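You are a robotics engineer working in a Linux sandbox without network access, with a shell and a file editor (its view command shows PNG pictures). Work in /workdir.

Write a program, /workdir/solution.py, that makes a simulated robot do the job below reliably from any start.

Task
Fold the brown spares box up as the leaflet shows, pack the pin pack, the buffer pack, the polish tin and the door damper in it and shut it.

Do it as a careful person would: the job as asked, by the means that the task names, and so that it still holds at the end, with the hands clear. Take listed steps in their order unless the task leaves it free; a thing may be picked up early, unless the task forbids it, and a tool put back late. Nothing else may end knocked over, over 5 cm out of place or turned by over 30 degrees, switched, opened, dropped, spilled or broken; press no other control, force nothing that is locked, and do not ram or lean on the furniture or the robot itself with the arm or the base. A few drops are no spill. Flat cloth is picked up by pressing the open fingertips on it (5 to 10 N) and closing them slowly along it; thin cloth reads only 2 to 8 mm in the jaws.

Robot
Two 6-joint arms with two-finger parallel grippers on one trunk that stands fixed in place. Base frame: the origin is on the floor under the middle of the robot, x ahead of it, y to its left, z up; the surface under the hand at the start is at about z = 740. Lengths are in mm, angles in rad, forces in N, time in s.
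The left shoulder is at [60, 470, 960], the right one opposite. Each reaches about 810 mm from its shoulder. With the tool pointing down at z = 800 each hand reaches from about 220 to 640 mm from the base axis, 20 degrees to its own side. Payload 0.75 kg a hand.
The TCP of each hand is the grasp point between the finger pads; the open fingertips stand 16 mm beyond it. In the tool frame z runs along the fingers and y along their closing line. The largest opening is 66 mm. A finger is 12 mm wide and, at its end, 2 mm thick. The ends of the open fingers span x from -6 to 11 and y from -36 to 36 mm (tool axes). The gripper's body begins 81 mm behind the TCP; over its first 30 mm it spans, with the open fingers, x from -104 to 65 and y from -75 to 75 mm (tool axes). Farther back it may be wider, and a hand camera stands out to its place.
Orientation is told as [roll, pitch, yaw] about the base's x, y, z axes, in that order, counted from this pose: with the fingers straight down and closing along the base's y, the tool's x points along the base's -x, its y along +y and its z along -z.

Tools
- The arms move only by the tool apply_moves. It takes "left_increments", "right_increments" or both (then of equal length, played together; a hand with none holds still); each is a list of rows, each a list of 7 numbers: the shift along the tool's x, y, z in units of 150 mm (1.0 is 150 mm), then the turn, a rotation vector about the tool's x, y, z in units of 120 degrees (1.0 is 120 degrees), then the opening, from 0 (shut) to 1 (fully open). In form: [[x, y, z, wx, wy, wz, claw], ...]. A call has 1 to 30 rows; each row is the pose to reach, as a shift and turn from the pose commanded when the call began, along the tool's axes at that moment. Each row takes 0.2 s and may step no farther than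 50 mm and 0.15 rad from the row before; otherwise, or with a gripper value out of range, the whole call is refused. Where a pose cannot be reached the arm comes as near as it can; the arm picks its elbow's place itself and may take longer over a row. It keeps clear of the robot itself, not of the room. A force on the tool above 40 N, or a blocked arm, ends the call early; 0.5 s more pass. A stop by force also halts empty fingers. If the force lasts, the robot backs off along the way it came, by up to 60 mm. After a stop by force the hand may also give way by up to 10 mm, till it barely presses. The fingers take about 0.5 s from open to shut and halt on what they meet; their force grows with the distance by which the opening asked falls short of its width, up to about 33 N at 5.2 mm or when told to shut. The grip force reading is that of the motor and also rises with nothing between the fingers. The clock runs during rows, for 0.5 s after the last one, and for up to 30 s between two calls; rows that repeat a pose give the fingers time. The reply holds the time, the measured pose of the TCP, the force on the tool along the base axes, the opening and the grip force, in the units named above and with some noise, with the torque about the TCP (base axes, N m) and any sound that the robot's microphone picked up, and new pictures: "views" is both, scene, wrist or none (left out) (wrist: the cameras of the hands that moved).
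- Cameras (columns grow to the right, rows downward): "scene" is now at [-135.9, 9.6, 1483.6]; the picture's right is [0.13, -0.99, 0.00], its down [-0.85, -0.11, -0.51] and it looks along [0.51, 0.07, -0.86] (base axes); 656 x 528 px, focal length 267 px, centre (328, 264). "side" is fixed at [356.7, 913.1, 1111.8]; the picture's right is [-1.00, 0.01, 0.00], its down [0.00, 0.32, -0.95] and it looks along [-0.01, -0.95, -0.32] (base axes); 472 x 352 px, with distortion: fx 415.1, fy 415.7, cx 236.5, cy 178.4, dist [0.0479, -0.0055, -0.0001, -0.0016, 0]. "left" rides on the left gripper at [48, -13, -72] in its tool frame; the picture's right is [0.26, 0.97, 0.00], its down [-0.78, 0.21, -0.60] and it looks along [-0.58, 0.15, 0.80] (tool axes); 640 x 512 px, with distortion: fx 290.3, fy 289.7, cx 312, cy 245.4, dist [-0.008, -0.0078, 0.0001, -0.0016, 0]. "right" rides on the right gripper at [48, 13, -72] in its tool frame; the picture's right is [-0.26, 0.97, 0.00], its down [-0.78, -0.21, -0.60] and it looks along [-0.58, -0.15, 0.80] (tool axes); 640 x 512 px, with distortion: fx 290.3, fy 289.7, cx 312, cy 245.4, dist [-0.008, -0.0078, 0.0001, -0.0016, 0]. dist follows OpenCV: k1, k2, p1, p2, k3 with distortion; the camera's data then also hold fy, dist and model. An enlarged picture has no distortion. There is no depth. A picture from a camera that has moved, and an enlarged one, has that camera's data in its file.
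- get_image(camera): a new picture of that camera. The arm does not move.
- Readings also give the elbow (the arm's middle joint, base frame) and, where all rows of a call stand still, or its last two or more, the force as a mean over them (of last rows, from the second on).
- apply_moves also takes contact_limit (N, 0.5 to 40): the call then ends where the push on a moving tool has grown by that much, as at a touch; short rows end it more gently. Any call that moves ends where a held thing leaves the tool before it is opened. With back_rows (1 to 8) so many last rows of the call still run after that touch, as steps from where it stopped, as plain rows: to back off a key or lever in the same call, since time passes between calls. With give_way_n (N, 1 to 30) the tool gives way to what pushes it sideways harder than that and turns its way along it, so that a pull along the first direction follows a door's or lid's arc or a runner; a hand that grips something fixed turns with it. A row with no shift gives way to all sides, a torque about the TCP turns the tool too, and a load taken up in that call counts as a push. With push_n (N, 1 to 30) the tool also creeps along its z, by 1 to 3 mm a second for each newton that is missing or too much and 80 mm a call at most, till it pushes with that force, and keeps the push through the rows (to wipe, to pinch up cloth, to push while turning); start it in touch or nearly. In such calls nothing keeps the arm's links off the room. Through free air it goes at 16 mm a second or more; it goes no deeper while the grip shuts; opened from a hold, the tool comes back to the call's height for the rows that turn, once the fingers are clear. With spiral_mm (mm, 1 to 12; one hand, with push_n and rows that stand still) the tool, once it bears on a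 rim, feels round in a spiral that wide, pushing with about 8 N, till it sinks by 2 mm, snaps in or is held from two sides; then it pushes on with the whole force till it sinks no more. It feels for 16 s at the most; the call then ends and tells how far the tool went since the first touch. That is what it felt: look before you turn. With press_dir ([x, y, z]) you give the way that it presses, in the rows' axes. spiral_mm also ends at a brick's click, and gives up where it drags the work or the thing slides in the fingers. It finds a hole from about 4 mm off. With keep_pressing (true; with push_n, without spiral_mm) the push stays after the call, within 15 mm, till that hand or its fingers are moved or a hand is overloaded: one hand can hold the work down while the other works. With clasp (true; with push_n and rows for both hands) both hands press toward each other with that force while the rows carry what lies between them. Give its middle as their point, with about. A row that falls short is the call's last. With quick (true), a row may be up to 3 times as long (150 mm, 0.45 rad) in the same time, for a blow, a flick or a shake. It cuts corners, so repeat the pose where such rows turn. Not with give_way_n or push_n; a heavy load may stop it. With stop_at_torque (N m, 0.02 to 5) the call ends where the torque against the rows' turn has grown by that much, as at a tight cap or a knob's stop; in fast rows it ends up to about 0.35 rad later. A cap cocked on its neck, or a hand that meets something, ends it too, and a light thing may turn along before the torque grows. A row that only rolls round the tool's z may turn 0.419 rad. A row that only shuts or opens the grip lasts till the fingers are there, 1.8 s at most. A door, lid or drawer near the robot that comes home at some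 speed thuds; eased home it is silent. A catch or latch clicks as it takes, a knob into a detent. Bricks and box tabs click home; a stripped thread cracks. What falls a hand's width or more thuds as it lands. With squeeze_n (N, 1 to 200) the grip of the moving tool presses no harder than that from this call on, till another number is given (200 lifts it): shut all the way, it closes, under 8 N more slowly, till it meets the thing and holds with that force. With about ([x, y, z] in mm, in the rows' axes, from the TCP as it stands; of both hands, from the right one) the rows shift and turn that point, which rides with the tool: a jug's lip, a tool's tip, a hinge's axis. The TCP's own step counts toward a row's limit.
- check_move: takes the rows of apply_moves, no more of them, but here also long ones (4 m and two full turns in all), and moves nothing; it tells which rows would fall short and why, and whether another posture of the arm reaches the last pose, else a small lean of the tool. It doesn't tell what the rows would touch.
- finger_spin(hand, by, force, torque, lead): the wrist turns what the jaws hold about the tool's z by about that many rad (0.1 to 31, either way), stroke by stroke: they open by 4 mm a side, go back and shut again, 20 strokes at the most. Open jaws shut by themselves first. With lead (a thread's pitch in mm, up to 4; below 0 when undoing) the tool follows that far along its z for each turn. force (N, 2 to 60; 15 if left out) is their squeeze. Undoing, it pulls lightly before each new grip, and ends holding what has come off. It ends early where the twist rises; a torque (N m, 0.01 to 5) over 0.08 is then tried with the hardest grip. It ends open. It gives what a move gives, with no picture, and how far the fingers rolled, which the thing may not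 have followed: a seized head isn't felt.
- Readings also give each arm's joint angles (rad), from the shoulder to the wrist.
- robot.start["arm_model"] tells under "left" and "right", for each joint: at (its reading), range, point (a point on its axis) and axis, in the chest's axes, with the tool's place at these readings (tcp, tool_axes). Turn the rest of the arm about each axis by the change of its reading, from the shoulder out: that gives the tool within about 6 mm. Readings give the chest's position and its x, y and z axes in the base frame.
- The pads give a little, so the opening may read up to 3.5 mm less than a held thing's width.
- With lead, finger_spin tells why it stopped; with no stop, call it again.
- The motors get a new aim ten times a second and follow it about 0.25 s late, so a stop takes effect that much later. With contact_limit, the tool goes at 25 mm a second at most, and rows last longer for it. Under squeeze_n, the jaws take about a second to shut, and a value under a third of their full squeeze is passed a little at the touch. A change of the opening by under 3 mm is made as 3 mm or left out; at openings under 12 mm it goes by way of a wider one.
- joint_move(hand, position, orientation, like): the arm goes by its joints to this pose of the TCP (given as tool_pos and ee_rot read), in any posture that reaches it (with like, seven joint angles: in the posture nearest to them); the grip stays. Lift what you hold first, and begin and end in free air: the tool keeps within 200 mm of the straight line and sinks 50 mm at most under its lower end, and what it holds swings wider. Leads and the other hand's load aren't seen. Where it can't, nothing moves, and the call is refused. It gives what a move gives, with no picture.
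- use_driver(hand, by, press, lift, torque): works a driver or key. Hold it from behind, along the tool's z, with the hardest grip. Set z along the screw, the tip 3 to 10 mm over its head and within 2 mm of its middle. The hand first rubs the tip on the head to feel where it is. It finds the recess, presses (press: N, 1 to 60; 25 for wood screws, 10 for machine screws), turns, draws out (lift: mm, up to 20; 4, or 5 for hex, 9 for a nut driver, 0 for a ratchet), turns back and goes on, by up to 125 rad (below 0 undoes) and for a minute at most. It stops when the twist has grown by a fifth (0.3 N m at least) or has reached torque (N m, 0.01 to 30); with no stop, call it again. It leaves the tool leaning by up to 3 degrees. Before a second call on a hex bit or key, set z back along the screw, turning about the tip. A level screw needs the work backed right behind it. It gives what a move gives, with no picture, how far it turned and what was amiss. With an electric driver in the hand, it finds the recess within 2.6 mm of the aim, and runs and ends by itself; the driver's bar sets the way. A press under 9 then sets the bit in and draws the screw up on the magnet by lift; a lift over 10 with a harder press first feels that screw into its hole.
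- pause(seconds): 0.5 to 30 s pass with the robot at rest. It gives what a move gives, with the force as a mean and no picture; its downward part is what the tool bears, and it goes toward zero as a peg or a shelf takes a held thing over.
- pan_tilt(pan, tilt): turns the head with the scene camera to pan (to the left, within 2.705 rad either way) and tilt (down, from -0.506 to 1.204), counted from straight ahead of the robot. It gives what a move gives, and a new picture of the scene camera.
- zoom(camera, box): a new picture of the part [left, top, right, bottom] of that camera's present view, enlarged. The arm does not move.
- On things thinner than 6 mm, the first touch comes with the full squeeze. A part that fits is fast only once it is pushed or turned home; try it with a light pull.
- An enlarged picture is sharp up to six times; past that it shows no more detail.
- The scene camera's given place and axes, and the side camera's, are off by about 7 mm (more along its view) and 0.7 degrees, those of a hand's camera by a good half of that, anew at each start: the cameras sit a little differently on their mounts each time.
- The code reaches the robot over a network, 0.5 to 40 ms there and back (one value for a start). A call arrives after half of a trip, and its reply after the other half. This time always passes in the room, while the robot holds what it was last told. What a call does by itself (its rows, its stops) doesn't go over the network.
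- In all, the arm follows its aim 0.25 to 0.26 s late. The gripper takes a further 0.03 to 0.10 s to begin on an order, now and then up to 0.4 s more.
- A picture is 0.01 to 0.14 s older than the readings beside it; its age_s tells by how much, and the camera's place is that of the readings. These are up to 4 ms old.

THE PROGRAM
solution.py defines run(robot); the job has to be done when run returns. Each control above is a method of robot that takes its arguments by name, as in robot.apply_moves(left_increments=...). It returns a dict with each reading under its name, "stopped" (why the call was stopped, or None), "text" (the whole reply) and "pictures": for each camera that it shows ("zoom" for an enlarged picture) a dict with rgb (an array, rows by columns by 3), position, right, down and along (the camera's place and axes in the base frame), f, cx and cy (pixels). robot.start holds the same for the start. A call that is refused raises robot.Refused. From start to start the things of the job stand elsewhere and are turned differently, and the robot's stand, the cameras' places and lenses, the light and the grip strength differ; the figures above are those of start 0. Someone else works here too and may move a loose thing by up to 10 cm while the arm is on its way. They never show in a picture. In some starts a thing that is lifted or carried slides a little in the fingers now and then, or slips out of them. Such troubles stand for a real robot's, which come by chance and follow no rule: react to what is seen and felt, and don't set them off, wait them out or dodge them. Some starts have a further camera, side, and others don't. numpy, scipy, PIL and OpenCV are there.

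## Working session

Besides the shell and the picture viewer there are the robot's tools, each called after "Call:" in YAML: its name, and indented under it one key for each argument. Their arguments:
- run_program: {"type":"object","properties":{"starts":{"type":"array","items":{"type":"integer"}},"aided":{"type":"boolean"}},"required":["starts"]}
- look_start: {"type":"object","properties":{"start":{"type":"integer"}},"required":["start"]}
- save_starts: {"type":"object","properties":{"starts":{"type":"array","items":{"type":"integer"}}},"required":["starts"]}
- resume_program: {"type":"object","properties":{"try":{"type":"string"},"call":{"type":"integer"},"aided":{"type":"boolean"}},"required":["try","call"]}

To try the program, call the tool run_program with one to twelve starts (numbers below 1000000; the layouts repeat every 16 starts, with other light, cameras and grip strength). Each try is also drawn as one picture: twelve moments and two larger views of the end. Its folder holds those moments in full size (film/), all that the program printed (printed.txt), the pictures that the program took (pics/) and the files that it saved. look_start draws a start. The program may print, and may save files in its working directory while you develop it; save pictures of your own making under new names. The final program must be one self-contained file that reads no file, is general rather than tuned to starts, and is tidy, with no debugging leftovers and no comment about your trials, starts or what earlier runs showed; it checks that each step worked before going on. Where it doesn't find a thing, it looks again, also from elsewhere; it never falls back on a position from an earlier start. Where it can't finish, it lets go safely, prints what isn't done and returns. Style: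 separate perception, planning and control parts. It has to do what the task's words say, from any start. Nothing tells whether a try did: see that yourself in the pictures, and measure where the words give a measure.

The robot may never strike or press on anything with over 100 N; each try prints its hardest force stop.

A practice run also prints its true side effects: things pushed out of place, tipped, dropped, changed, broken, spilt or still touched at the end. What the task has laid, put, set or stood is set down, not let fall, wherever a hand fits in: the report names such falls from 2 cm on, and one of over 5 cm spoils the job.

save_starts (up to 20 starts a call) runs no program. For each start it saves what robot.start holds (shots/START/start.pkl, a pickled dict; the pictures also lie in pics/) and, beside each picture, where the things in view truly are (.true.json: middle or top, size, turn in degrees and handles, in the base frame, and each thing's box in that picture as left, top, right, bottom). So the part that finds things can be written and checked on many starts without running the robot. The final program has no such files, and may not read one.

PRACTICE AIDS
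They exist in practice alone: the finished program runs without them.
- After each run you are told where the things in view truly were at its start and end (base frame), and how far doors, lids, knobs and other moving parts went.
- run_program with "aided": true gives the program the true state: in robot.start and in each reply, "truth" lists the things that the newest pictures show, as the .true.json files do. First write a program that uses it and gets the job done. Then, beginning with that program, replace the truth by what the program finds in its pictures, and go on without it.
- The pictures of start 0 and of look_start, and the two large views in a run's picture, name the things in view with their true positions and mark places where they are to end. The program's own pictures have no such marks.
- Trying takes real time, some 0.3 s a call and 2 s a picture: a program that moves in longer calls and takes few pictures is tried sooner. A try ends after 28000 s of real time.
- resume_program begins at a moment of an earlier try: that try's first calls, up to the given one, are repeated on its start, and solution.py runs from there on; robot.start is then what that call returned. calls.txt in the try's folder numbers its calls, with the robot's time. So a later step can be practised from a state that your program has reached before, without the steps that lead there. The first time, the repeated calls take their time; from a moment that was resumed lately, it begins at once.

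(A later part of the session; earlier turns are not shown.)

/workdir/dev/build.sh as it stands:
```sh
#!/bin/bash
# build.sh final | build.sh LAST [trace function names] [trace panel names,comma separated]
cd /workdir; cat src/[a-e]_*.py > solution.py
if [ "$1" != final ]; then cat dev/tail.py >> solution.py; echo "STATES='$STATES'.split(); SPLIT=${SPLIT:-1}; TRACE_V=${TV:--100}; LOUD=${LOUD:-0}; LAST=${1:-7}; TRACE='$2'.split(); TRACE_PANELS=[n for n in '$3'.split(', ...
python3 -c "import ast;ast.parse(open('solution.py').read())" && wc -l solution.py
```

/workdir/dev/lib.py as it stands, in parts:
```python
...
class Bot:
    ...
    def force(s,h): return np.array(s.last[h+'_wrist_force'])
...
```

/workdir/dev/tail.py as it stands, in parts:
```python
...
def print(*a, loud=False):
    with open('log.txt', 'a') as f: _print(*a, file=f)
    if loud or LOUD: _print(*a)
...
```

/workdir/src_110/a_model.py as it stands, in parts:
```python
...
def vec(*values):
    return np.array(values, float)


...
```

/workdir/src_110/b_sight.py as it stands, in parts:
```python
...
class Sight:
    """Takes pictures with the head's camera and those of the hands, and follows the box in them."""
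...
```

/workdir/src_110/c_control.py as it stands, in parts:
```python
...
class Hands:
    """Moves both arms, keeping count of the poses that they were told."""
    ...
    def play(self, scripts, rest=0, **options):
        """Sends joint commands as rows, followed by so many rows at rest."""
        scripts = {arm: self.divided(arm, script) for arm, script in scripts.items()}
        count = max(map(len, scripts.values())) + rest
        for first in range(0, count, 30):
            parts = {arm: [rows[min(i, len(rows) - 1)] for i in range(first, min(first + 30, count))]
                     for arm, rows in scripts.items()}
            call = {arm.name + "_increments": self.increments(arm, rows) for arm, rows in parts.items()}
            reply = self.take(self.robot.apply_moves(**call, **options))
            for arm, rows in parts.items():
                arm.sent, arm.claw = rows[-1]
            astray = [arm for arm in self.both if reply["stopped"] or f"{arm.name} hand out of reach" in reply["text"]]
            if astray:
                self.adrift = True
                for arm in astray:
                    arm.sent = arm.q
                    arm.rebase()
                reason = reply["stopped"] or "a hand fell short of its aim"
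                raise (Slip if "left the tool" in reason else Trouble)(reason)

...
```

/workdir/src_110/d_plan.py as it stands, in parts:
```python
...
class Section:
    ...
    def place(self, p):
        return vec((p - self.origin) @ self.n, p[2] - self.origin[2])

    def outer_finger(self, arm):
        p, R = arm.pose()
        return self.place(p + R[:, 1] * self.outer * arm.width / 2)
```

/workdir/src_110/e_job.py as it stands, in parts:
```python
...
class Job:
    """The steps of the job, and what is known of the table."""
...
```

View /workdir/runs/111_start245/film.png

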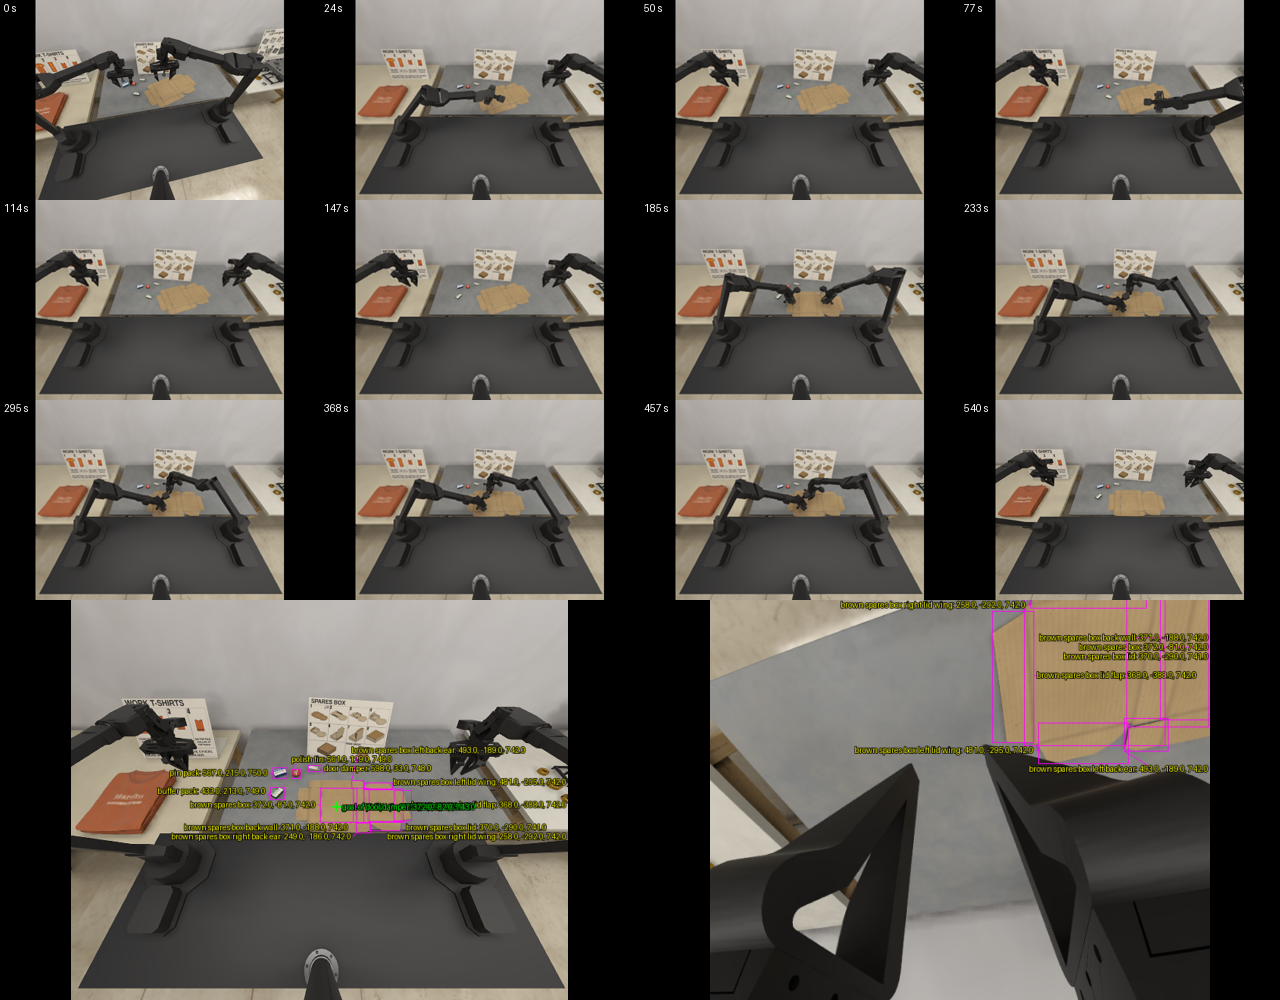

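View /workdir/runs/111_start250/film.png

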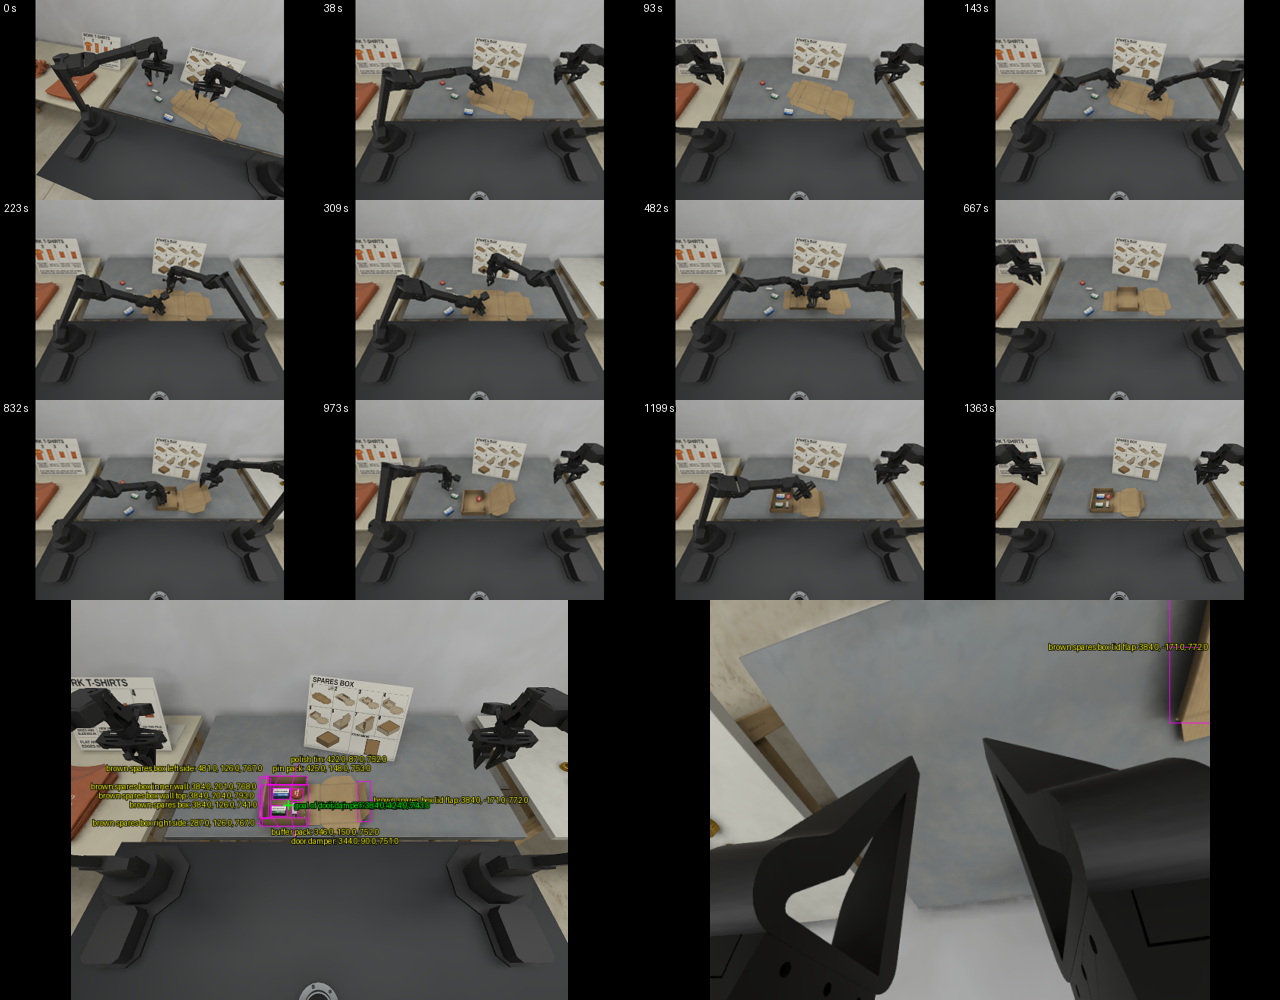

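```bash
cd /workdir && sed -n '660,$p' runs/111_start250/calls.txt | awk '{printf "%s %s %s | ", $1,$2,$4} END {print ""}' | sed 's/apply_moves/m/g' | fold -w 220; ls runs/111_start250/pics | grep png | tail -22 | tr '\n' ' '; ls runs/111_start250/film; grep -n "STATIONS" -A16 src/d_plan.py | head -40; ls dev
```

```text
660 1108.1 m | 661 1108.1 zoom | 662 1109.0 m | 663 1109.8 m | 664 1111.2 m | 665 1112.5 m | 666 1113.6 pause | 667 1115.7 m | 668 1117.1 m | 669 1118.8 m | 670 1121.2 m | 671 1121.2 zoom | 672 1121.5 zoom | 673 1122.2 z
oom | 674 1126.6 m | 675 1126.6 zoom | 676 1127.7 m | 677 1130.8 m | 678 1132.6 m | 679 1133.7 m | 680 1134.9 m | 681 1137.2 m | 682 1138.8 m | 683 1139.5 m | 684 1140.3 m | 685 1141.0 m | 686 1141.7 m | 687 1143.7 m | 6
88 1144.8 m | 689 1147.2 m | 690 1149.7 m | 691 1151.1 m | 692 1153.0 m | 693 1153.8 m | 694 1154.5 m | 695 1155.3 m | 696 1156.0 m | 697 1157.9 m | 698 1159.1 m | 699 1161.4 m | 700 1166.2 m | 701 1168.1 m | 702 1170.4 
m | 703 1172.0 m | 704 1173.3 m | 705 1175.3 m | 706 1179.1 m | 707 1179.1 zoom | 708 1184.3 m | 709 1184.3 zoom | 710 1185.2 m | 711 1186.3 m | 712 1187.7 m | 713 1188.7 pause | 714 1189.7 m | 715 1190.8 m | 716 1192.5 
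m | 717 1194.9 m | 718 1194.9 zoom | 719 1199.0 m | 720 1199.0 zoom | 721 1200.7 m | 722 1201.9 m | 723 1202.6 m | 724 1203.3 m | 725 1204.1 m | 726 1205.8 m | 727 1207.0 m | 728 1208.1 m | 729 1209.2 m | 730 1213.7 m | 
731 1215.4 m | 732 1216.1 m | 733 1216.8 m | 734 1217.6 m | 735 1218.3 m | 736 1220.5 m | 737 1221.6 m | 738 1222.8 m | 739 1225.1 m | 740 1227.5 m | 741 1228.8 m | 742 1230.8 m | 743 1231.5 m | 744 1232.3 m | 745 1233.0
 m | 746 1233.7 m | 747 1235.7 m | 748 1236.9 m | 749 1238.1 m | 750 1240.4 m | 751 1244.4 m | 752 1246.0 m | 753 1248.1 m | 754 1254.6 pause | 755 1258.4 m | 756 1260.1 m | 757 1261.5 m | 758 1263.4 m | 759 1267.4 m | 7
60 1267.5 zoom | 761 1273.8 m | 762 1273.9 zoom | 763 1275.3 m | 764 1276.5 m | 765 1278.2 m | 766 1279.4 m | 767 1284.1 m | 768 1285.8 m | 769 1289.8 m | 770 1291.3 m | 771 1293.5 m | 772 1300.0 pause | 773 1303.8 m | 7
74 1305.5 m | 775 1306.9 m | 776 1308.8 m | 777 1312.8 m | 778 1312.8 zoom | 779 1319.0 m | 780 1319.0 zoom | 781 1320.5 m | 782 1321.6 m | 783 1323.3 m | 784 1324.5 m | 785 1325.6 m | 786 1326.8 m | 787 1331.2 m | 788 1
333.0 m | 789 1337.0 m | 790 1338.5 m | 791 1340.5 m | 792 1347.0 pause | 793 1350.4 m | 794 1352.1 m | 795 1353.7 m | 796 1355.6 m | 797 1359.6 m | 798 1359.6 zoom | 799 1362.8 m | 
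673_zoom.png 676_left.png 690_zoom.png 691_zoom.png 692_zoom.png 696_left.png 714_zoom.png 715_zoom.png 717_zoom.png 727_zoom.png 728_zoom.png 729_zoom.png 731_zoom.png 764_zoom.png 766_zoom.png 775_zoom.png 778_zoom.png 819_zoom.png 821_zoom.png 837_zoom.png 839_zoom.png 858_zoom.png 00_0s.png
01_38s.png
02_93s.png
03_143s.png
04_223s.png
05_309s.png
06_482s.png
07_667s.png
08_832s.png
09_973s.png
10_1199s.png
11_1363s.png
15:STATIONS = {"far side": Station(-65, 350, 320, 378, 58, 187, 0),
16-            "near side": Station(-65, 402, 393, 470, 162, 0, 0),
17-            "near ears": Station(-65, 398, 385, 470, 58, 0, 0),
18-            "far ears": Station(-65, 388, 330, 412, 58, 190, 0),
19-            "walls": Station(-65, 390, 330, 425, 58, 0, 0),
20-            "left packs": Station(40, 365, 335, 385, 58, 0, 0),
21-            "right packs": Station(-65, 390, 335, 430, 58, 0, 0),
22-            "flap": Station(125, 385, 368, 400, 58, 0, 0),
23-            "far wing": Station(125, 385, 335, 400, 58, 174, 225),
24-            "near wing": Station(125, 385, 368, 460, 150, 0, 0),
25-            "lid": Station(45, 385, 340, 400, 58, 0, 0)}
26-
27-
28-def workable(arm, room, p, R, reach=REACH):
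29-    """Whether the arm reaches a pose, with its hand clear of the robot's plate and of what stands on the table."""
30-    hull = p + HAND @ R.T
31-    if not arm.reaches(p, R, reach) or np.any((hull[:, 0] < PLATE_EDGE) & (hull[:, 2] < PLATE_TOP)):
__pycache__
aid.py
an1.py
an2.py
an3.py
an4.py
an5.py
an6.py
an7.py
build.sh
core.py
ctl.py
dry.py
exp_pinch.sh
fake.py
hold.py
hold2.py
hook_force.py
hook_lock.py
hook_roll.py
kin.py
ld.py
lib.py
model.py
mont.py
one.sh
ops.py
p.sh
rect.py
rect2.py
sub.py
tail.py
tf.py
tt.py
vis.py
```

```bash
cd /workdir && cat dev/mont.py; python3 - <<'EOF'
from PIL import Image
ims=[Image.open(f'runs/111_start250/pics/{n}_zoom.png').convert('RGB') for n in ('775','819','837','858')]
print([i.size for i in ims])
w,h=ims[0].size
out=Image.new('RGB',(2*w,2*h))
for k,i in enumerate(ims): out.paste(i.resize((w,h)),((k%2)*w,(k//2)*h))
out.thumbnail((1500,1200)); out.save('/tmp/m250.png')
ims=[Image.open(f'runs/111_start245/pics/{n}_zoom.png').convert('RGB') for n in ('139','142','180','223')]
w,h=ims[0].size
out=Image.new('RGB',(2*w,2*h))
for k,i in enumerate(ims): out.paste(i.resize((w,h)),((k%2)*w,(k//2)*h))
out.thumbnail((1500,1200)); out.save('/tmp/m245.png')
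EOF
```

```text
import sys
from PIL import Image, ImageDraw
import os
def mont(files,cols=3,out='/tmp/m.png',w=None):
    ims=[Image.open(f).convert('RGB') for f in files]
    if w: ims=[im.resize((w,int(im.height*w/im.width)),Image.LANCZOS) for im in ims]
    W=max(i.width for i in ims);H=max(i.height for i in ims)
    rows=(len(ims)+cols-1)//cols
    M=Image.new('RGB',(W*min(cols,len(ims)),H*rows))
    for k,(im,f) in enumerate(zip(ims,files)):
        ImageDraw.Draw(im).text((3,3),os.path.basename(f),fill=(255,255,0))
        M.paste(im,((k%cols)*W,(k//cols)*H))
    M.save(out)
if __name__=='__main__':
    cols=int(sys.argv[1]); w=int(sys.argv[2]) or None
    mont(sys.argv[3:],cols,w=w)
[(656, 528), (656, 528), (656, 528), (656, 528)]
```

View /tmp/m250.png

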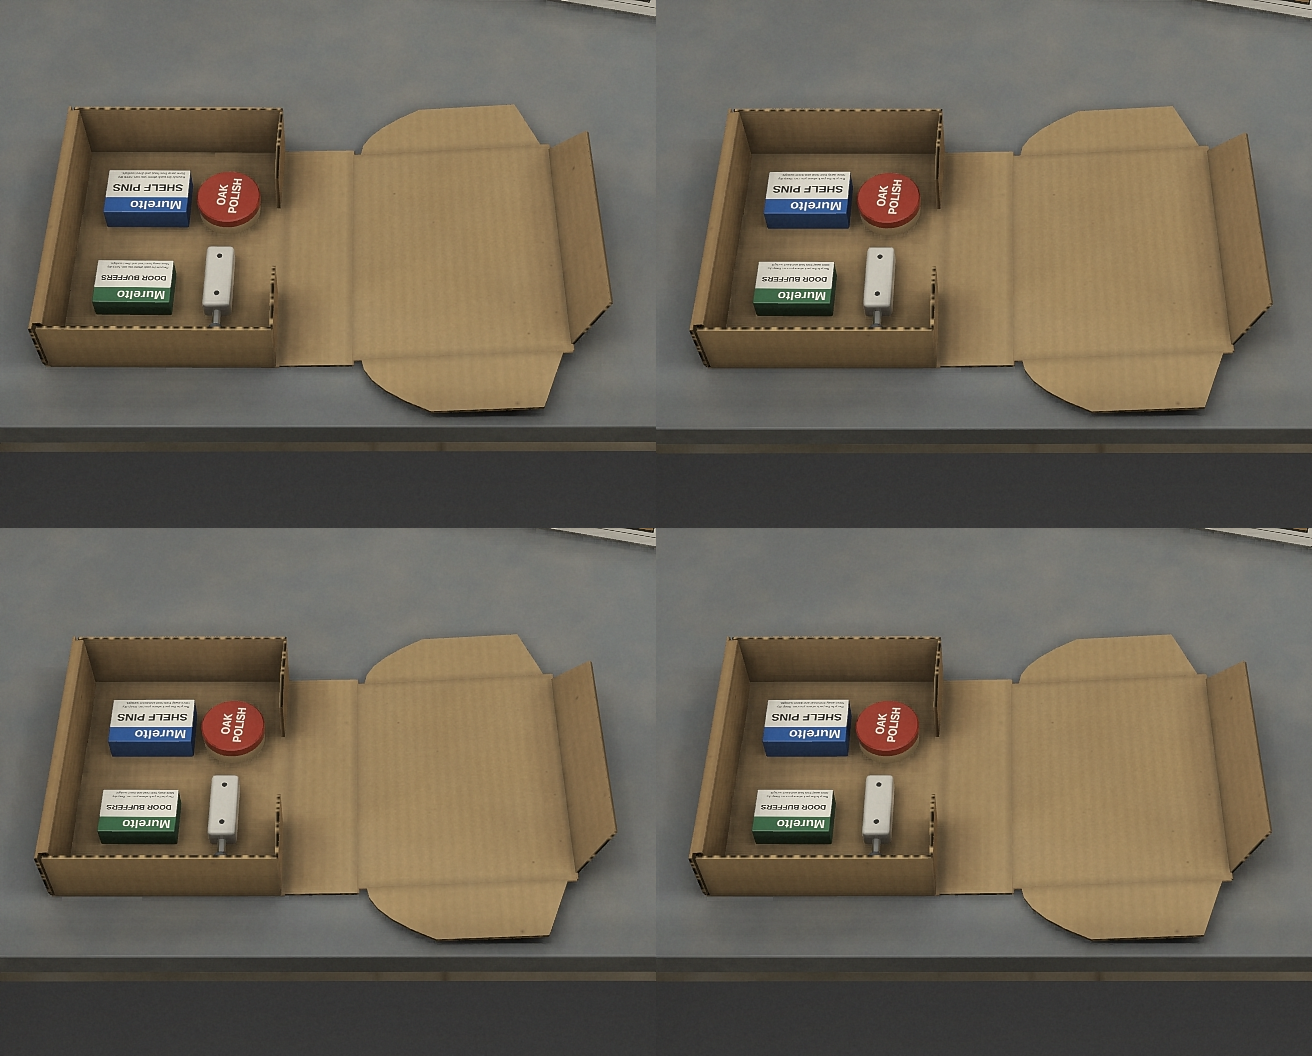

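View /tmp/m245.png

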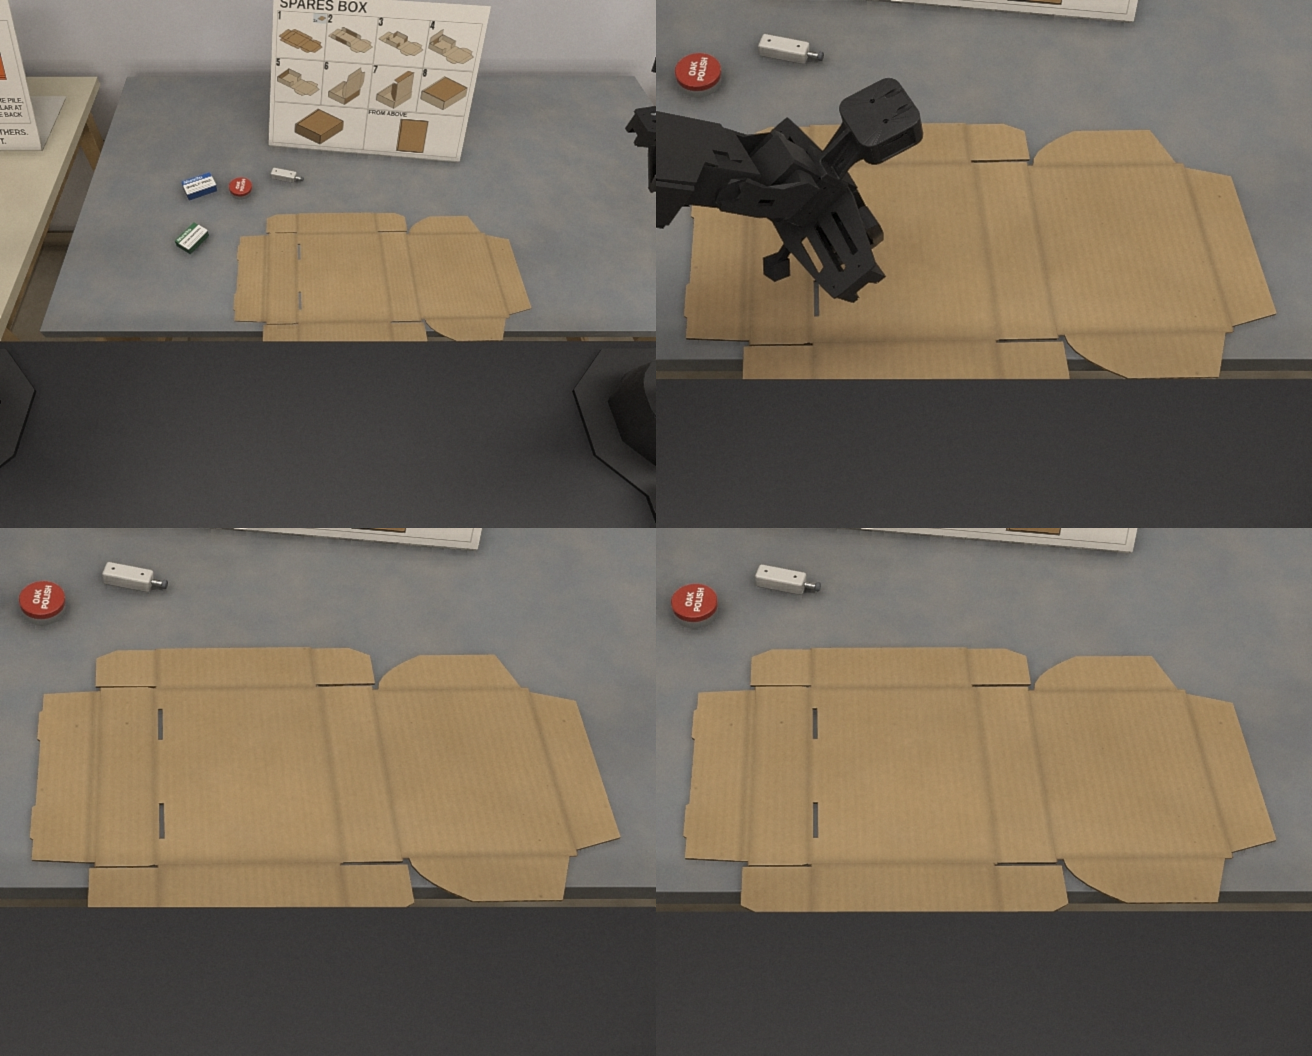

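```bash
cd /workdir && grep -n "class Section" -A52 src/d_plan.py; grep -n "^def calibrate" -A62 src/b_sight.py; grep -n "^def read_hinges" -B1 -A40 src/b_sight.py; grep -n "^def viewpoints" -A22 src/d_plan.py
```

```text
286:class Section:
287-    """The upright plane across a hinge, in which d runs outward from the hinge and z up from the table."""
288-
289-    def __init__(self, origin, outward, closing):
290-        self.origin, self.n = origin, outward
291-        self.outer = np.sign(outward @ closing)
292-        self.slant = ZERO
293-
294-    def axes(self, lean):
295-        return frame(self.slant - Z - self.n * tan(lean), self.n * self.outer)
296-
297-    def slanted(self, arm, d, lean):
298-        """Slants the tool along the hinge: a little to leave the other hand room, and as far as it takes to reach d."""
299-        along = cross(Z, self.n)
300-        along *= np.sign(along @ (self.origin - arm.shoulder))
301-        self.slant = along * tan(least_tilt(arm, [self.origin + self.n * d],
302-                                            lambda tilt: frame(along * tan(tilt) - Z - self.n * tan(lean),
303-                                                               self.n * self.outer), 8))
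304-        return self
305-
306-    def aim(self, d, z, lean, w=OPEN, push=(0, 0), finger=1):
307-        """Puts the outer finger (1), the inner one (-1) or the point between them (0) at d and z."""
308-        R = self.axes(lean)
309-        p = self.origin + self.n * d + Z * z - R[:, 1] * self.outer * finger * w / 2
310-        return Aim(p, R, w, self.n * push[0] + Z * push[1])
311-
312-    def place(self, p):
313-        return vec((p - self.origin) @ self.n, p[2] - self.origin[2])
314-
315-    def outer_finger(self, arm):
316-        p, R = arm.pose()
317-        return self.place(p + R[:, 1] * self.outer * arm.width / 2)
203:def calibrate(views, blank):
204-    """The errors of both arms and the blank's true pose, from views of it by the hands' cameras."""
205-    def unpack(x):
206-        return {"left": x[3:15], "right": x[15:]}, blank.placed(*(vec(*blank.p[:2], blank.yaw) + x[:3]))
207-
208-    def misfit(x):
209-        (errors, box), terms = unpack(x), [x / spread]
210-        for (arm, q, picture), p, R in measured:
211-            (p1, R1), p2, R2 = arm.camera(picture, q, errors[arm.name]), box.p + box.R @ p, box.R @ R
212-            terms += [(p1 - p2 + (R1 - R2) @ (100 * Z)) / 0.8, to_vector(R1 @ R2.T) / 0.003]
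213-        return np.concatenate(terms)
214-
215-    spread = vec(12, 12, 1, *([0.04] * 6 + [4] * 3 + [0.007] * 3) * 2)
216-    x = np.zeros(len(spread))
217-    for reaches in ((45, 32, 22, 14, 9, 6, 4, 3), (32, 22, 14, 9, 6, 4, 3), (16, 10, 6, 4, 3, 3)):
218-        (errors, box), measured = unpack(x), []
219-        for arm, q, picture in views:
220-            corrected = copy(picture)
221-            corrected.p, corrected.R = arm.camera(picture, q, errors[arm.name])
222-            place = camera_place(corrected, box, box, reaches)
223-            if place:
224-                measured.append(((arm, q, picture), box.R.T @ (place[0] - box.p), box.R.T @ place[1]))
225-        fit = least_squares(misfit, x, x_scale=spread, loss="soft_l1", f_scale=2)
226-        x = fit.x
227-    counts = [sum(view[0].name == name for view, _, _ in measured) for name in ("left", "right")]
228-    if min(counts) < 4 or np.median(np.abs(fit.fun[len(x):])) > 1.5:
229-        raise Trouble("the hands' cameras do not agree on where the blank lies")
230-    return unpack(x)
231-
232-
233-class Room:
234-    """The table top: its near edge, and how far it is from each place to the rim and to what stands on it."""
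235-
236-    def __init__(self, picture, blank):
237-        rgb = PLAN.view(picture, picture.colours)
238-        off_card = PLAN.distance(PLAN.cover([blank.corners(name) for name in PANELS]))
239-        ratio = np.nan_to_num(rgb / np.nanmedian(rgb[(off_card > 12) & (off_card < 60)], 0))
240-        light = ratio.mean(2)
241-        grey = (light > 0.68) & (light < 1.24) & (np.ptp(ratio, axis=2) < 0.17 * light)
242-        parts = ndimage.label(ndimage.binary_opening(grey, np.ones((5, 5))))[0]
243-        table = np.isin(parts, parts[(off_card < 20) & (parts > 0)])
244-        self.edge = np.percentile([PLAN.x[column, 0].min() for column in table.T if column.sum() > 40], 20)
245-        table |= (off_card < 10) & (PLAN.x >= self.edge)
246-        parts = ndimage.label(PLAN.cover([PLAN.points[table]]) & (light > 1.24) & (off_card > 4))[0]
247-        large = np.flatnonzero(np.bincount(parts.ravel())[1:] > 400) + 1
248-        self.standing = PLAN.cover([PLAN.points[parts == part] for part in large])
249-        table = ndimage.binary_fill_holes(ndimage.grey_closing(np.uint8(table), size=(25, 25))) & ~self.standing
250-        self.to_rim, self.to_standing = PLAN.distance(~table), PLAN.distance(self.standing)
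251-        self.searched = np.logical_or.accumulate(table[::-1])[::-1]
252-
253-    def depth(self, y):
254-        """How far out the table is clear."""
255-        return np.min(PLAN.x[:, 0], where=self.standing[:, PLAN.index((0, y, 0))[1]], initial=PLAN.x.max())
256-
257-
258-def true_colours(picture, room, grid):
259-    """The colours of the cells, without the cast that the grey table has in this picture."""
260-    rgb = PLAN.view(picture, picture.colours)[room.searched]
261-    grey = rgb[np.abs(excess(rgb[:, 0], rgb[:, 2])) < 0.15]
262-    tint = np.median(grey / grey.mean(1, keepdims=True).clip(1), 0) if len(grey) else 1
263-    return grid.view(picture, picture.colours) / tint
264-
265-
170-
171:def read_hinges(picture, box, greatest):
172-    """The model with a hinge, or a hinge and the next one, at the angles that the picture shows."""
173-    moving, unexplained = carried_by(next(iter(greatest))), np.ones(picture.brown.shape, np.float32)
174-    for x, y in picture.project(box.edges([name for name in PANELS if name not in moving])[0]):
175-        cv2.circle(unexplained, (int(x), int(y)), 4, 0, -1)
176-    ranges = [np.arange(LEAST[name], most + 1, 1.5 * (len(greatest) - i))
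177-              for i, (name, most) in enumerate(greatest.items())]
178-    models = (box.folded(dict(zip(greatest, angles))) for angles in product(*ranges))
179-    return max(models, key=lambda model: edge_score(picture, model, moving, unexplained))
180-
181-
182-def search_box(picture, box, yaws):
183-    """The place at which the model's shape best covers what is brown."""
184-    around = Grid(vec(*box.p[:2], TABLE), 400, 400, PLAN.size)
185-    patterns = {}
186-    for yaw in yaws:
187-        model = box.placed(*box.p[:2], yaw)
188-        cover = around.cover([picture.cast(model.corners(name), TABLE) for name in PANELS])
189-        patterns[yaw] = 2.0 * cover - (around.distance(cover) < 25)
190-    _, p, yaw = PLAN.match(np.nan_to_num(np.clip((PLAN.view(picture, picture.brown) - 0.15) * 12, -1, 1)), patterns)
191-    return box.placed(*p[:2], yaw)
192-
193-
194-def camera_place(picture, box, guess, reaches):
195-    """Where the camera must be for the flat blank, which it sees near the guess, to lie as given; or None."""
196-    seen, fitting, share = align(picture, guess, IN_SPACE, reaches)
197-    if fitting < 70 or share < 0.7:
198-        return None
199-    back = box.R @ seen.R.T
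200-    return box.p + back @ (picture.p - seen.p), back @ picture.R
201-
202-
203-def calibrate(views, blank):
204-    """The errors of both arms and the blank's true pose, from views of it by the hands' cameras."""
205-    def unpack(x):
206-        return {"left": x[3:15], "right": x[15:]}, blank.placed(*(vec(*blank.p[:2], blank.yaw) + x[:3]))
207-
208-    def misfit(x):
209-        (errors, box), terms = unpack(x), [x / spread]
210-        for (arm, q, picture), p, R in measured:
211-            (p1, R1), p2, R2 = arm.camera(picture, q, errors[arm.name]), box.p + box.R @ p, box.R @ R
69:def viewpoints(arm, target):
70-    """Poses from which a hand's camera sees the target at many turns and tilts of the wrist."""
71-    ahead = level(target - arm.shoulder)
72-    sight, camera = unit(vec(-0.5, 0.15 * arm.side, 0.85)), vec(48, -13 * arm.side, -72) - TIP
73-    for roll, tilt, lean, distance in ((-130, 35, 0, 240), (-90, 10, -15, 240), (-60, 30, 25, 300),
74-                                       (-20, -10, -20, 230), (20, -10, 20, 330), (60, 30, -25, 300),
75-                                       (90, 10, 15, 240), (130, 35, 0, 240)):
76-        R = turn(cross(ahead, Z), tilt) @ turn(ahead, lean) @ turn(Z, roll) @ frame(-Z, cross(Z, ahead))
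77-        p = np.clip(target - R @ (sight * distance + camera), (270, -900, TABLE + 110), (430, 900, 1200))
78-        inward = level(vec(330, 235 * arm.side, 0) - p)
79-        for shift in range(0, 400, 10):
80-            if workable(arm, None, p + inward * shift, R, 575):
81-                yield p + inward * shift, R
82-                break
83-
84-
85-def lookouts(arm, room):
86-    """Poses from which a hand's camera searches its half of the table."""
87-    for y, roll in product((330, 130), (60, 150, -120)):
88-        p, R = vec(345, y * arm.side, TABLE + 200), turn(Z, roll * -arm.side) @ DOWN
89-        if workable(arm, room, p, R):
90-            yield p, R
91-
```

```bash
cd /workdir && sed -n 1,135p src/b_sight.py; sed -n 365,410p src/b_sight.py
```

```text
# ---------------------------------------------------------------- perception

class Picture:
    """A picture with its camera; the camera's place can be given in place of the one it came with."""

    def __init__(self, data, place=None):
        self.rgb = cv2.GaussianBlur(data["rgb"].astype(np.float32), (0, 0), 0.7)
        self.p, self.R = place or (vec(*data["position"]),
                                   squared_up(np.array([data["right"], data["down"], data["along"]]).T))
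        self.f = vec(data["f"], data.get("fy", data["f"]))
        self.centre = vec(data["cx"], data["cy"])
        self.dist = data.get("dist", (0, 0, 0, 0))

    @cached_property
    def robot(self):
        """The pixels that show the black robot."""
        high, low = self.rgb.max(2), self.rgb.min(2)
        dark = (high < 0.45 * np.percentile(self.rgb[..., 0], 90)) & (excess(high, low) < 0.16)
        dark &= excess(self.rgb[..., 1], self.rgb[..., 0]) < 0.07
        return cv2.dilate(cv2.morphologyEx(np.uint8(dark), cv2.MORPH_OPEN, np.ones((9, 9))), np.ones((9, 9))) > 0

    @cached_property
    def colours(self):
        return np.where(self.robot[..., None], np.nan, self.rgb)

    @cached_property
    def brown(self):
        """How much each pixel has of the card's colour."""
        return excess(self.colours[..., 0], self.colours[..., 2])

    @cached_property
    def slope(self):
        """The relative change of brightness to the right and downward."""
        return np.dstack(np.gradient(np.log(self.colours[..., 0] + 30))[::-1])

    def project(self, points):
        c = (np.asarray(points) - self.p) @ self.R
        x, y = (c[..., i] / np.maximum(c[..., 2], 1) for i in (0, 1))
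        k1, k2, p1, p2 = self.dist[:4]
        r2 = np.minimum(x * x + y * y, 3)
        k = 1 + k1 * r2 + k2 * r2 * r2
        return np.stack([x * k + 2 * p1 * x * y + p2 * (r2 + 2 * x * x),
                         y * k + p1 * (r2 + 2 * y * y) + 2 * p2 * x * y], -1) * self.f + self.centre

    def cast(self, points, height):
        """Where the points appear to lie on the level plane at that height."""
        rays = points - self.p
        return self.p + rays * (height - self.p[2]) / rays[..., 2:]

    @staticmethod
    def sample(layer, pixels):
        pixels = np.float32(np.clip(pixels - 0.5, -9, 9999))
        return cv2.remap(layer, pixels[..., 0], pixels[..., 1], cv2.INTER_LINEAR,
                         borderMode=cv2.BORDER_CONSTANT, borderValue=[np.nan] * 3)

    def normals(self, points, directions):
        """The pixels of points on an edge, and the edge's normal in the picture."""
        pixels = self.project(points)
        along = self.project(points + directions * 0.1) - pixels
        return pixels, along[:, ::-1] * (1, -1) / (np.linalg.norm(along, axis=1, keepdims=True) + 1e-9)


def excess(one, other):
    return (one - other) / (one + other + 30)


class Grid:
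    """Square cells on a level plane, as seen from above."""

    def __init__(self, centre, half_x, half_y, size):
        self.size = size
        xs, ys = (np.arange(-(half // size), half // size + 1) * size for half in (half_x, half_y))
        self.points = centre + np.stack(np.broadcast_arrays(xs[:, None], ys[None, :], 0), -1)
        self.x, self.y, self.z = self.points[..., 0], self.points[..., 1], centre[2]

    def view(self, picture, layer):
        return picture.sample(layer, picture.project(self.points))

    def index(self, points):
        steps = np.round((np.asarray(points) - self.points[0, 0]) / self.size).astype(int)
        return tuple(np.clip(steps[..., i], 0, self.x.shape[i] - 1) for i in (0, 1))

    def cover(self, shapes):
        cells = np.zeros(self.x.shape, np.uint8)
        for shape in shapes:
            corners = (shape - self.points[0, 0])[:, 1::-1] / self.size
            cv2.fillConvexPoly(cells, cv2.convexHull(np.int32(np.round(corners * 16))), 1, shift=4)
        return cells > 0

    def distance(self, cells):
        """From each cell to the nearest of these."""
        return ndimage.distance_transform_edt(~cells) * self.size if cells.any() else np.full(cells.shape, np.inf)

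    def match(self, evidence, patterns):
        """The score, point and key of the pattern that fits best."""
        results = []
        for key, pattern in patterns.items():
            padded = np.pad(np.float32(evidence), len(pattern) // 2)
            _, score, _, (j, i) = cv2.minMaxLoc(cv2.matchTemplate(padded, np.float32(pattern), cv2.TM_CCORR))
            results.append((score, self.points[i, j], key))
        return max(results, key=lambda result: result[0])


PLAN = Grid(vec(430, -80, TABLE), 430, 700, 4)
ON_TABLE = (20, 20, 1e-3, 1e-3, 1e-3, 6)
IN_SPACE = (30, 30, 30, 6, 6, 6)


def outline(picture, box):
    """The edge points that stand against the background, and their outward steps of one pixel."""
    points, directions = box.edges()
    rays = points - picture.p
    steps = np.cross(directions, rays)
    steps *= (rays @ picture.R[:, 2] / picture.f[0] / (np.linalg.norm(steps, axis=1) + 1e-9))[:, None]
    free = [np.isinf(box.first_hit(picture.p, points + steps * k)) for k in (0.2, -0.2)]
    index = np.flatnonzero((free[0] != free[1]) & (rays @ picture.R[:, 2] > 30))
    return index, directions[index], (steps * np.where(free[0], 1, -1)[:, None])[index]


def find_outline(picture, box, reach):
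    """Seeks the card's outline across the expected one: which points, their normals, and where along them."""
    index, directions, steps = outline(picture, box)
    points = box.edges()[0][index]
    pixels, normals = picture.normals(points, directions)
    normals *= np.sign(np.sum(normals * (picture.project(points + steps) - pixels), 1))[:, None]
    offsets = np.arange(-reach - 2, reach + 2.01, 0.5)
    profiles = picture.sample(picture.brown, pixels[:, None] + normals[:, None] * offsets[:, None])
    falls, offsets = np.nan_to_num(profiles[:, :-4] - profiles[:, 4:]), offsets[2:-2]
    best = np.argmax(falls[:, 1:-1] * (1 - 0.3 * np.abs(offsets[1:-1]) / reach), 1) + 1
    before, peak, after = (falls[np.arange(len(best)), best + k] for k in (-1, 0, 1))
    offset = offsets[best] + 0.25 * np.clip((before - after) / np.minimum(before - 2 * peak + after, -1e-6), -2, 2)
    seen = np.isfinite(picture.sample(picture.brown, pixels[:, None]))[:, 0]
    for k in (3, max(reach, 5)):
class Sight:
    """Takes pictures with the head's camera and those of the hands, and follows the box in them."""

    TABLE_CORNERS = [vec(x, y, TABLE) for x in (150, 700) for y in (-560, 480)]

    def __init__(self, hands):
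        self.hands, self.robot = hands, hands.robot
        self.overview = self.place = None

    def turn_head(self, pan, tilt):
        self.overview = Picture(self.hands.take(self.robot.pan_tilt(pan=pan, tilt=tilt))["pictures"]["scene"])
        self.place = None

    def register(self, blank, seen):
        """Takes the head's camera to be where it must be for the flat blank to lie as given rather than as seen."""
        self.place = camera_place(self.close_up(seen, margin=45), blank, seen, (25, 16, 10, 6, 4, 3, 3))
        if not self.place:
            raise Trouble("the head's camera does not make out the blank")
        self.overview.p, self.overview.R = self.place

    def zoom(self, points):
        pixels, size = self.overview.project(points), vec(*self.overview.rgb.shape[1::-1])
        half = size / 2 * np.clip(np.max(np.ptp(pixels, axis=0) / size), 1 / 6, 1)
        middle = np.clip((pixels.min(0) + pixels.max(0)) / 2, half, size - half)
        reply = self.robot.zoom(camera="scene", box=np.r_[middle - half, middle + half].astype(int).tolist())
        return Picture(self.hands.take(reply)["pictures"]["zoom"], self.place)

    def table(self):
        return self.zoom(self.TABLE_CORNERS)

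    def close_up(self, box, names=PANELS, margin=25):
        corners = np.vstack([box.corners(name) for name in names])
        return self.zoom(np.vstack([corners + margin * (X + Y), corners - margin * (X + Y)]))

    def from_hand(self, arm):
        picture = Picture(self.hands.take(self.robot.get_image(camera=arm.name))["pictures"][arm.name])
        picture.p, picture.R = arm.camera(picture, arm.q, arm.errors)
        return picture

    def search(self, box):
        picture = self.table()
        box = search_box(picture, box, range(0, 360, 4))
        return align(picture, box, ON_TABLE, (12, 8, 5, 4, 3))[0]

    def follow(self, box, *changed):
        """The box as it is now; changed gives sets of hinges that may have moved, with their greatest angles."""
```

```bash
cd /workdir && cat > dev/hook_edge.py <<'EOF'
globals()['LAST'] = {245: 1, 250: 6}.get(START, LAST)
def _catch(self, arm, holder, cut, length, lean, push, c=Job.catch_edge):
    p0 = Hands.play
    def pl(h, scripts, rest=0, **o):
        p0(h, scripts, rest, **o)
        fr = sys._getframe(1); names = []
        while fr.f_code.co_name != 'catch_edge': names.append(fr.f_code.co_name); fr = fr.f_back
        print('     #%d %s' % (SPY.n, names[-1]), 'finger', cut.outer_finger(arm) - (length, 0), 'F', vec(arm.force @ cut.n, arm.force[2]))
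        if 'bear' not in names and 'settle' not in names: SPY.get_image(camera=arm.name)
    Hands.play = pl
    try: r = c(self, arm, holder, cut, length, lean, push)
    finally: Hands.play = p0
    print('   #%d caught' % SPY.n, length, r, 'edge at', cut.origin + cut.n * length, loud=True)
    return r
Job.catch_edge = _catch
def _tb(self, pan, tilt, t=Job.take_bearings):
    t(self, pan, tilt)
    print('   errors', *[np.r_[np.degrees(a.errors[:6]), a.errors[6:9], np.degrees(a.errors[9:])] for a in self.hands.both], 'box', self.box.p, self.box.yaw, 'head', self.sight.place[0], loud=True)
Job.take_bearings = _tb
def _fl(self, box, *ch, f=Sight.follow):
    r = f(self, box, *ch); t = SPY.truth.get('brown spares box')
    if t: print('   look', r.p[:2], '%.1f' % r.yaw, 'true', t['centre'], t['yaw'])
    return r
Sight.follow = _fl
EOF
HOOK="$(cat dev/hook_edge.py)" dev/build.sh 7
```

```text
2271 solution.py
```

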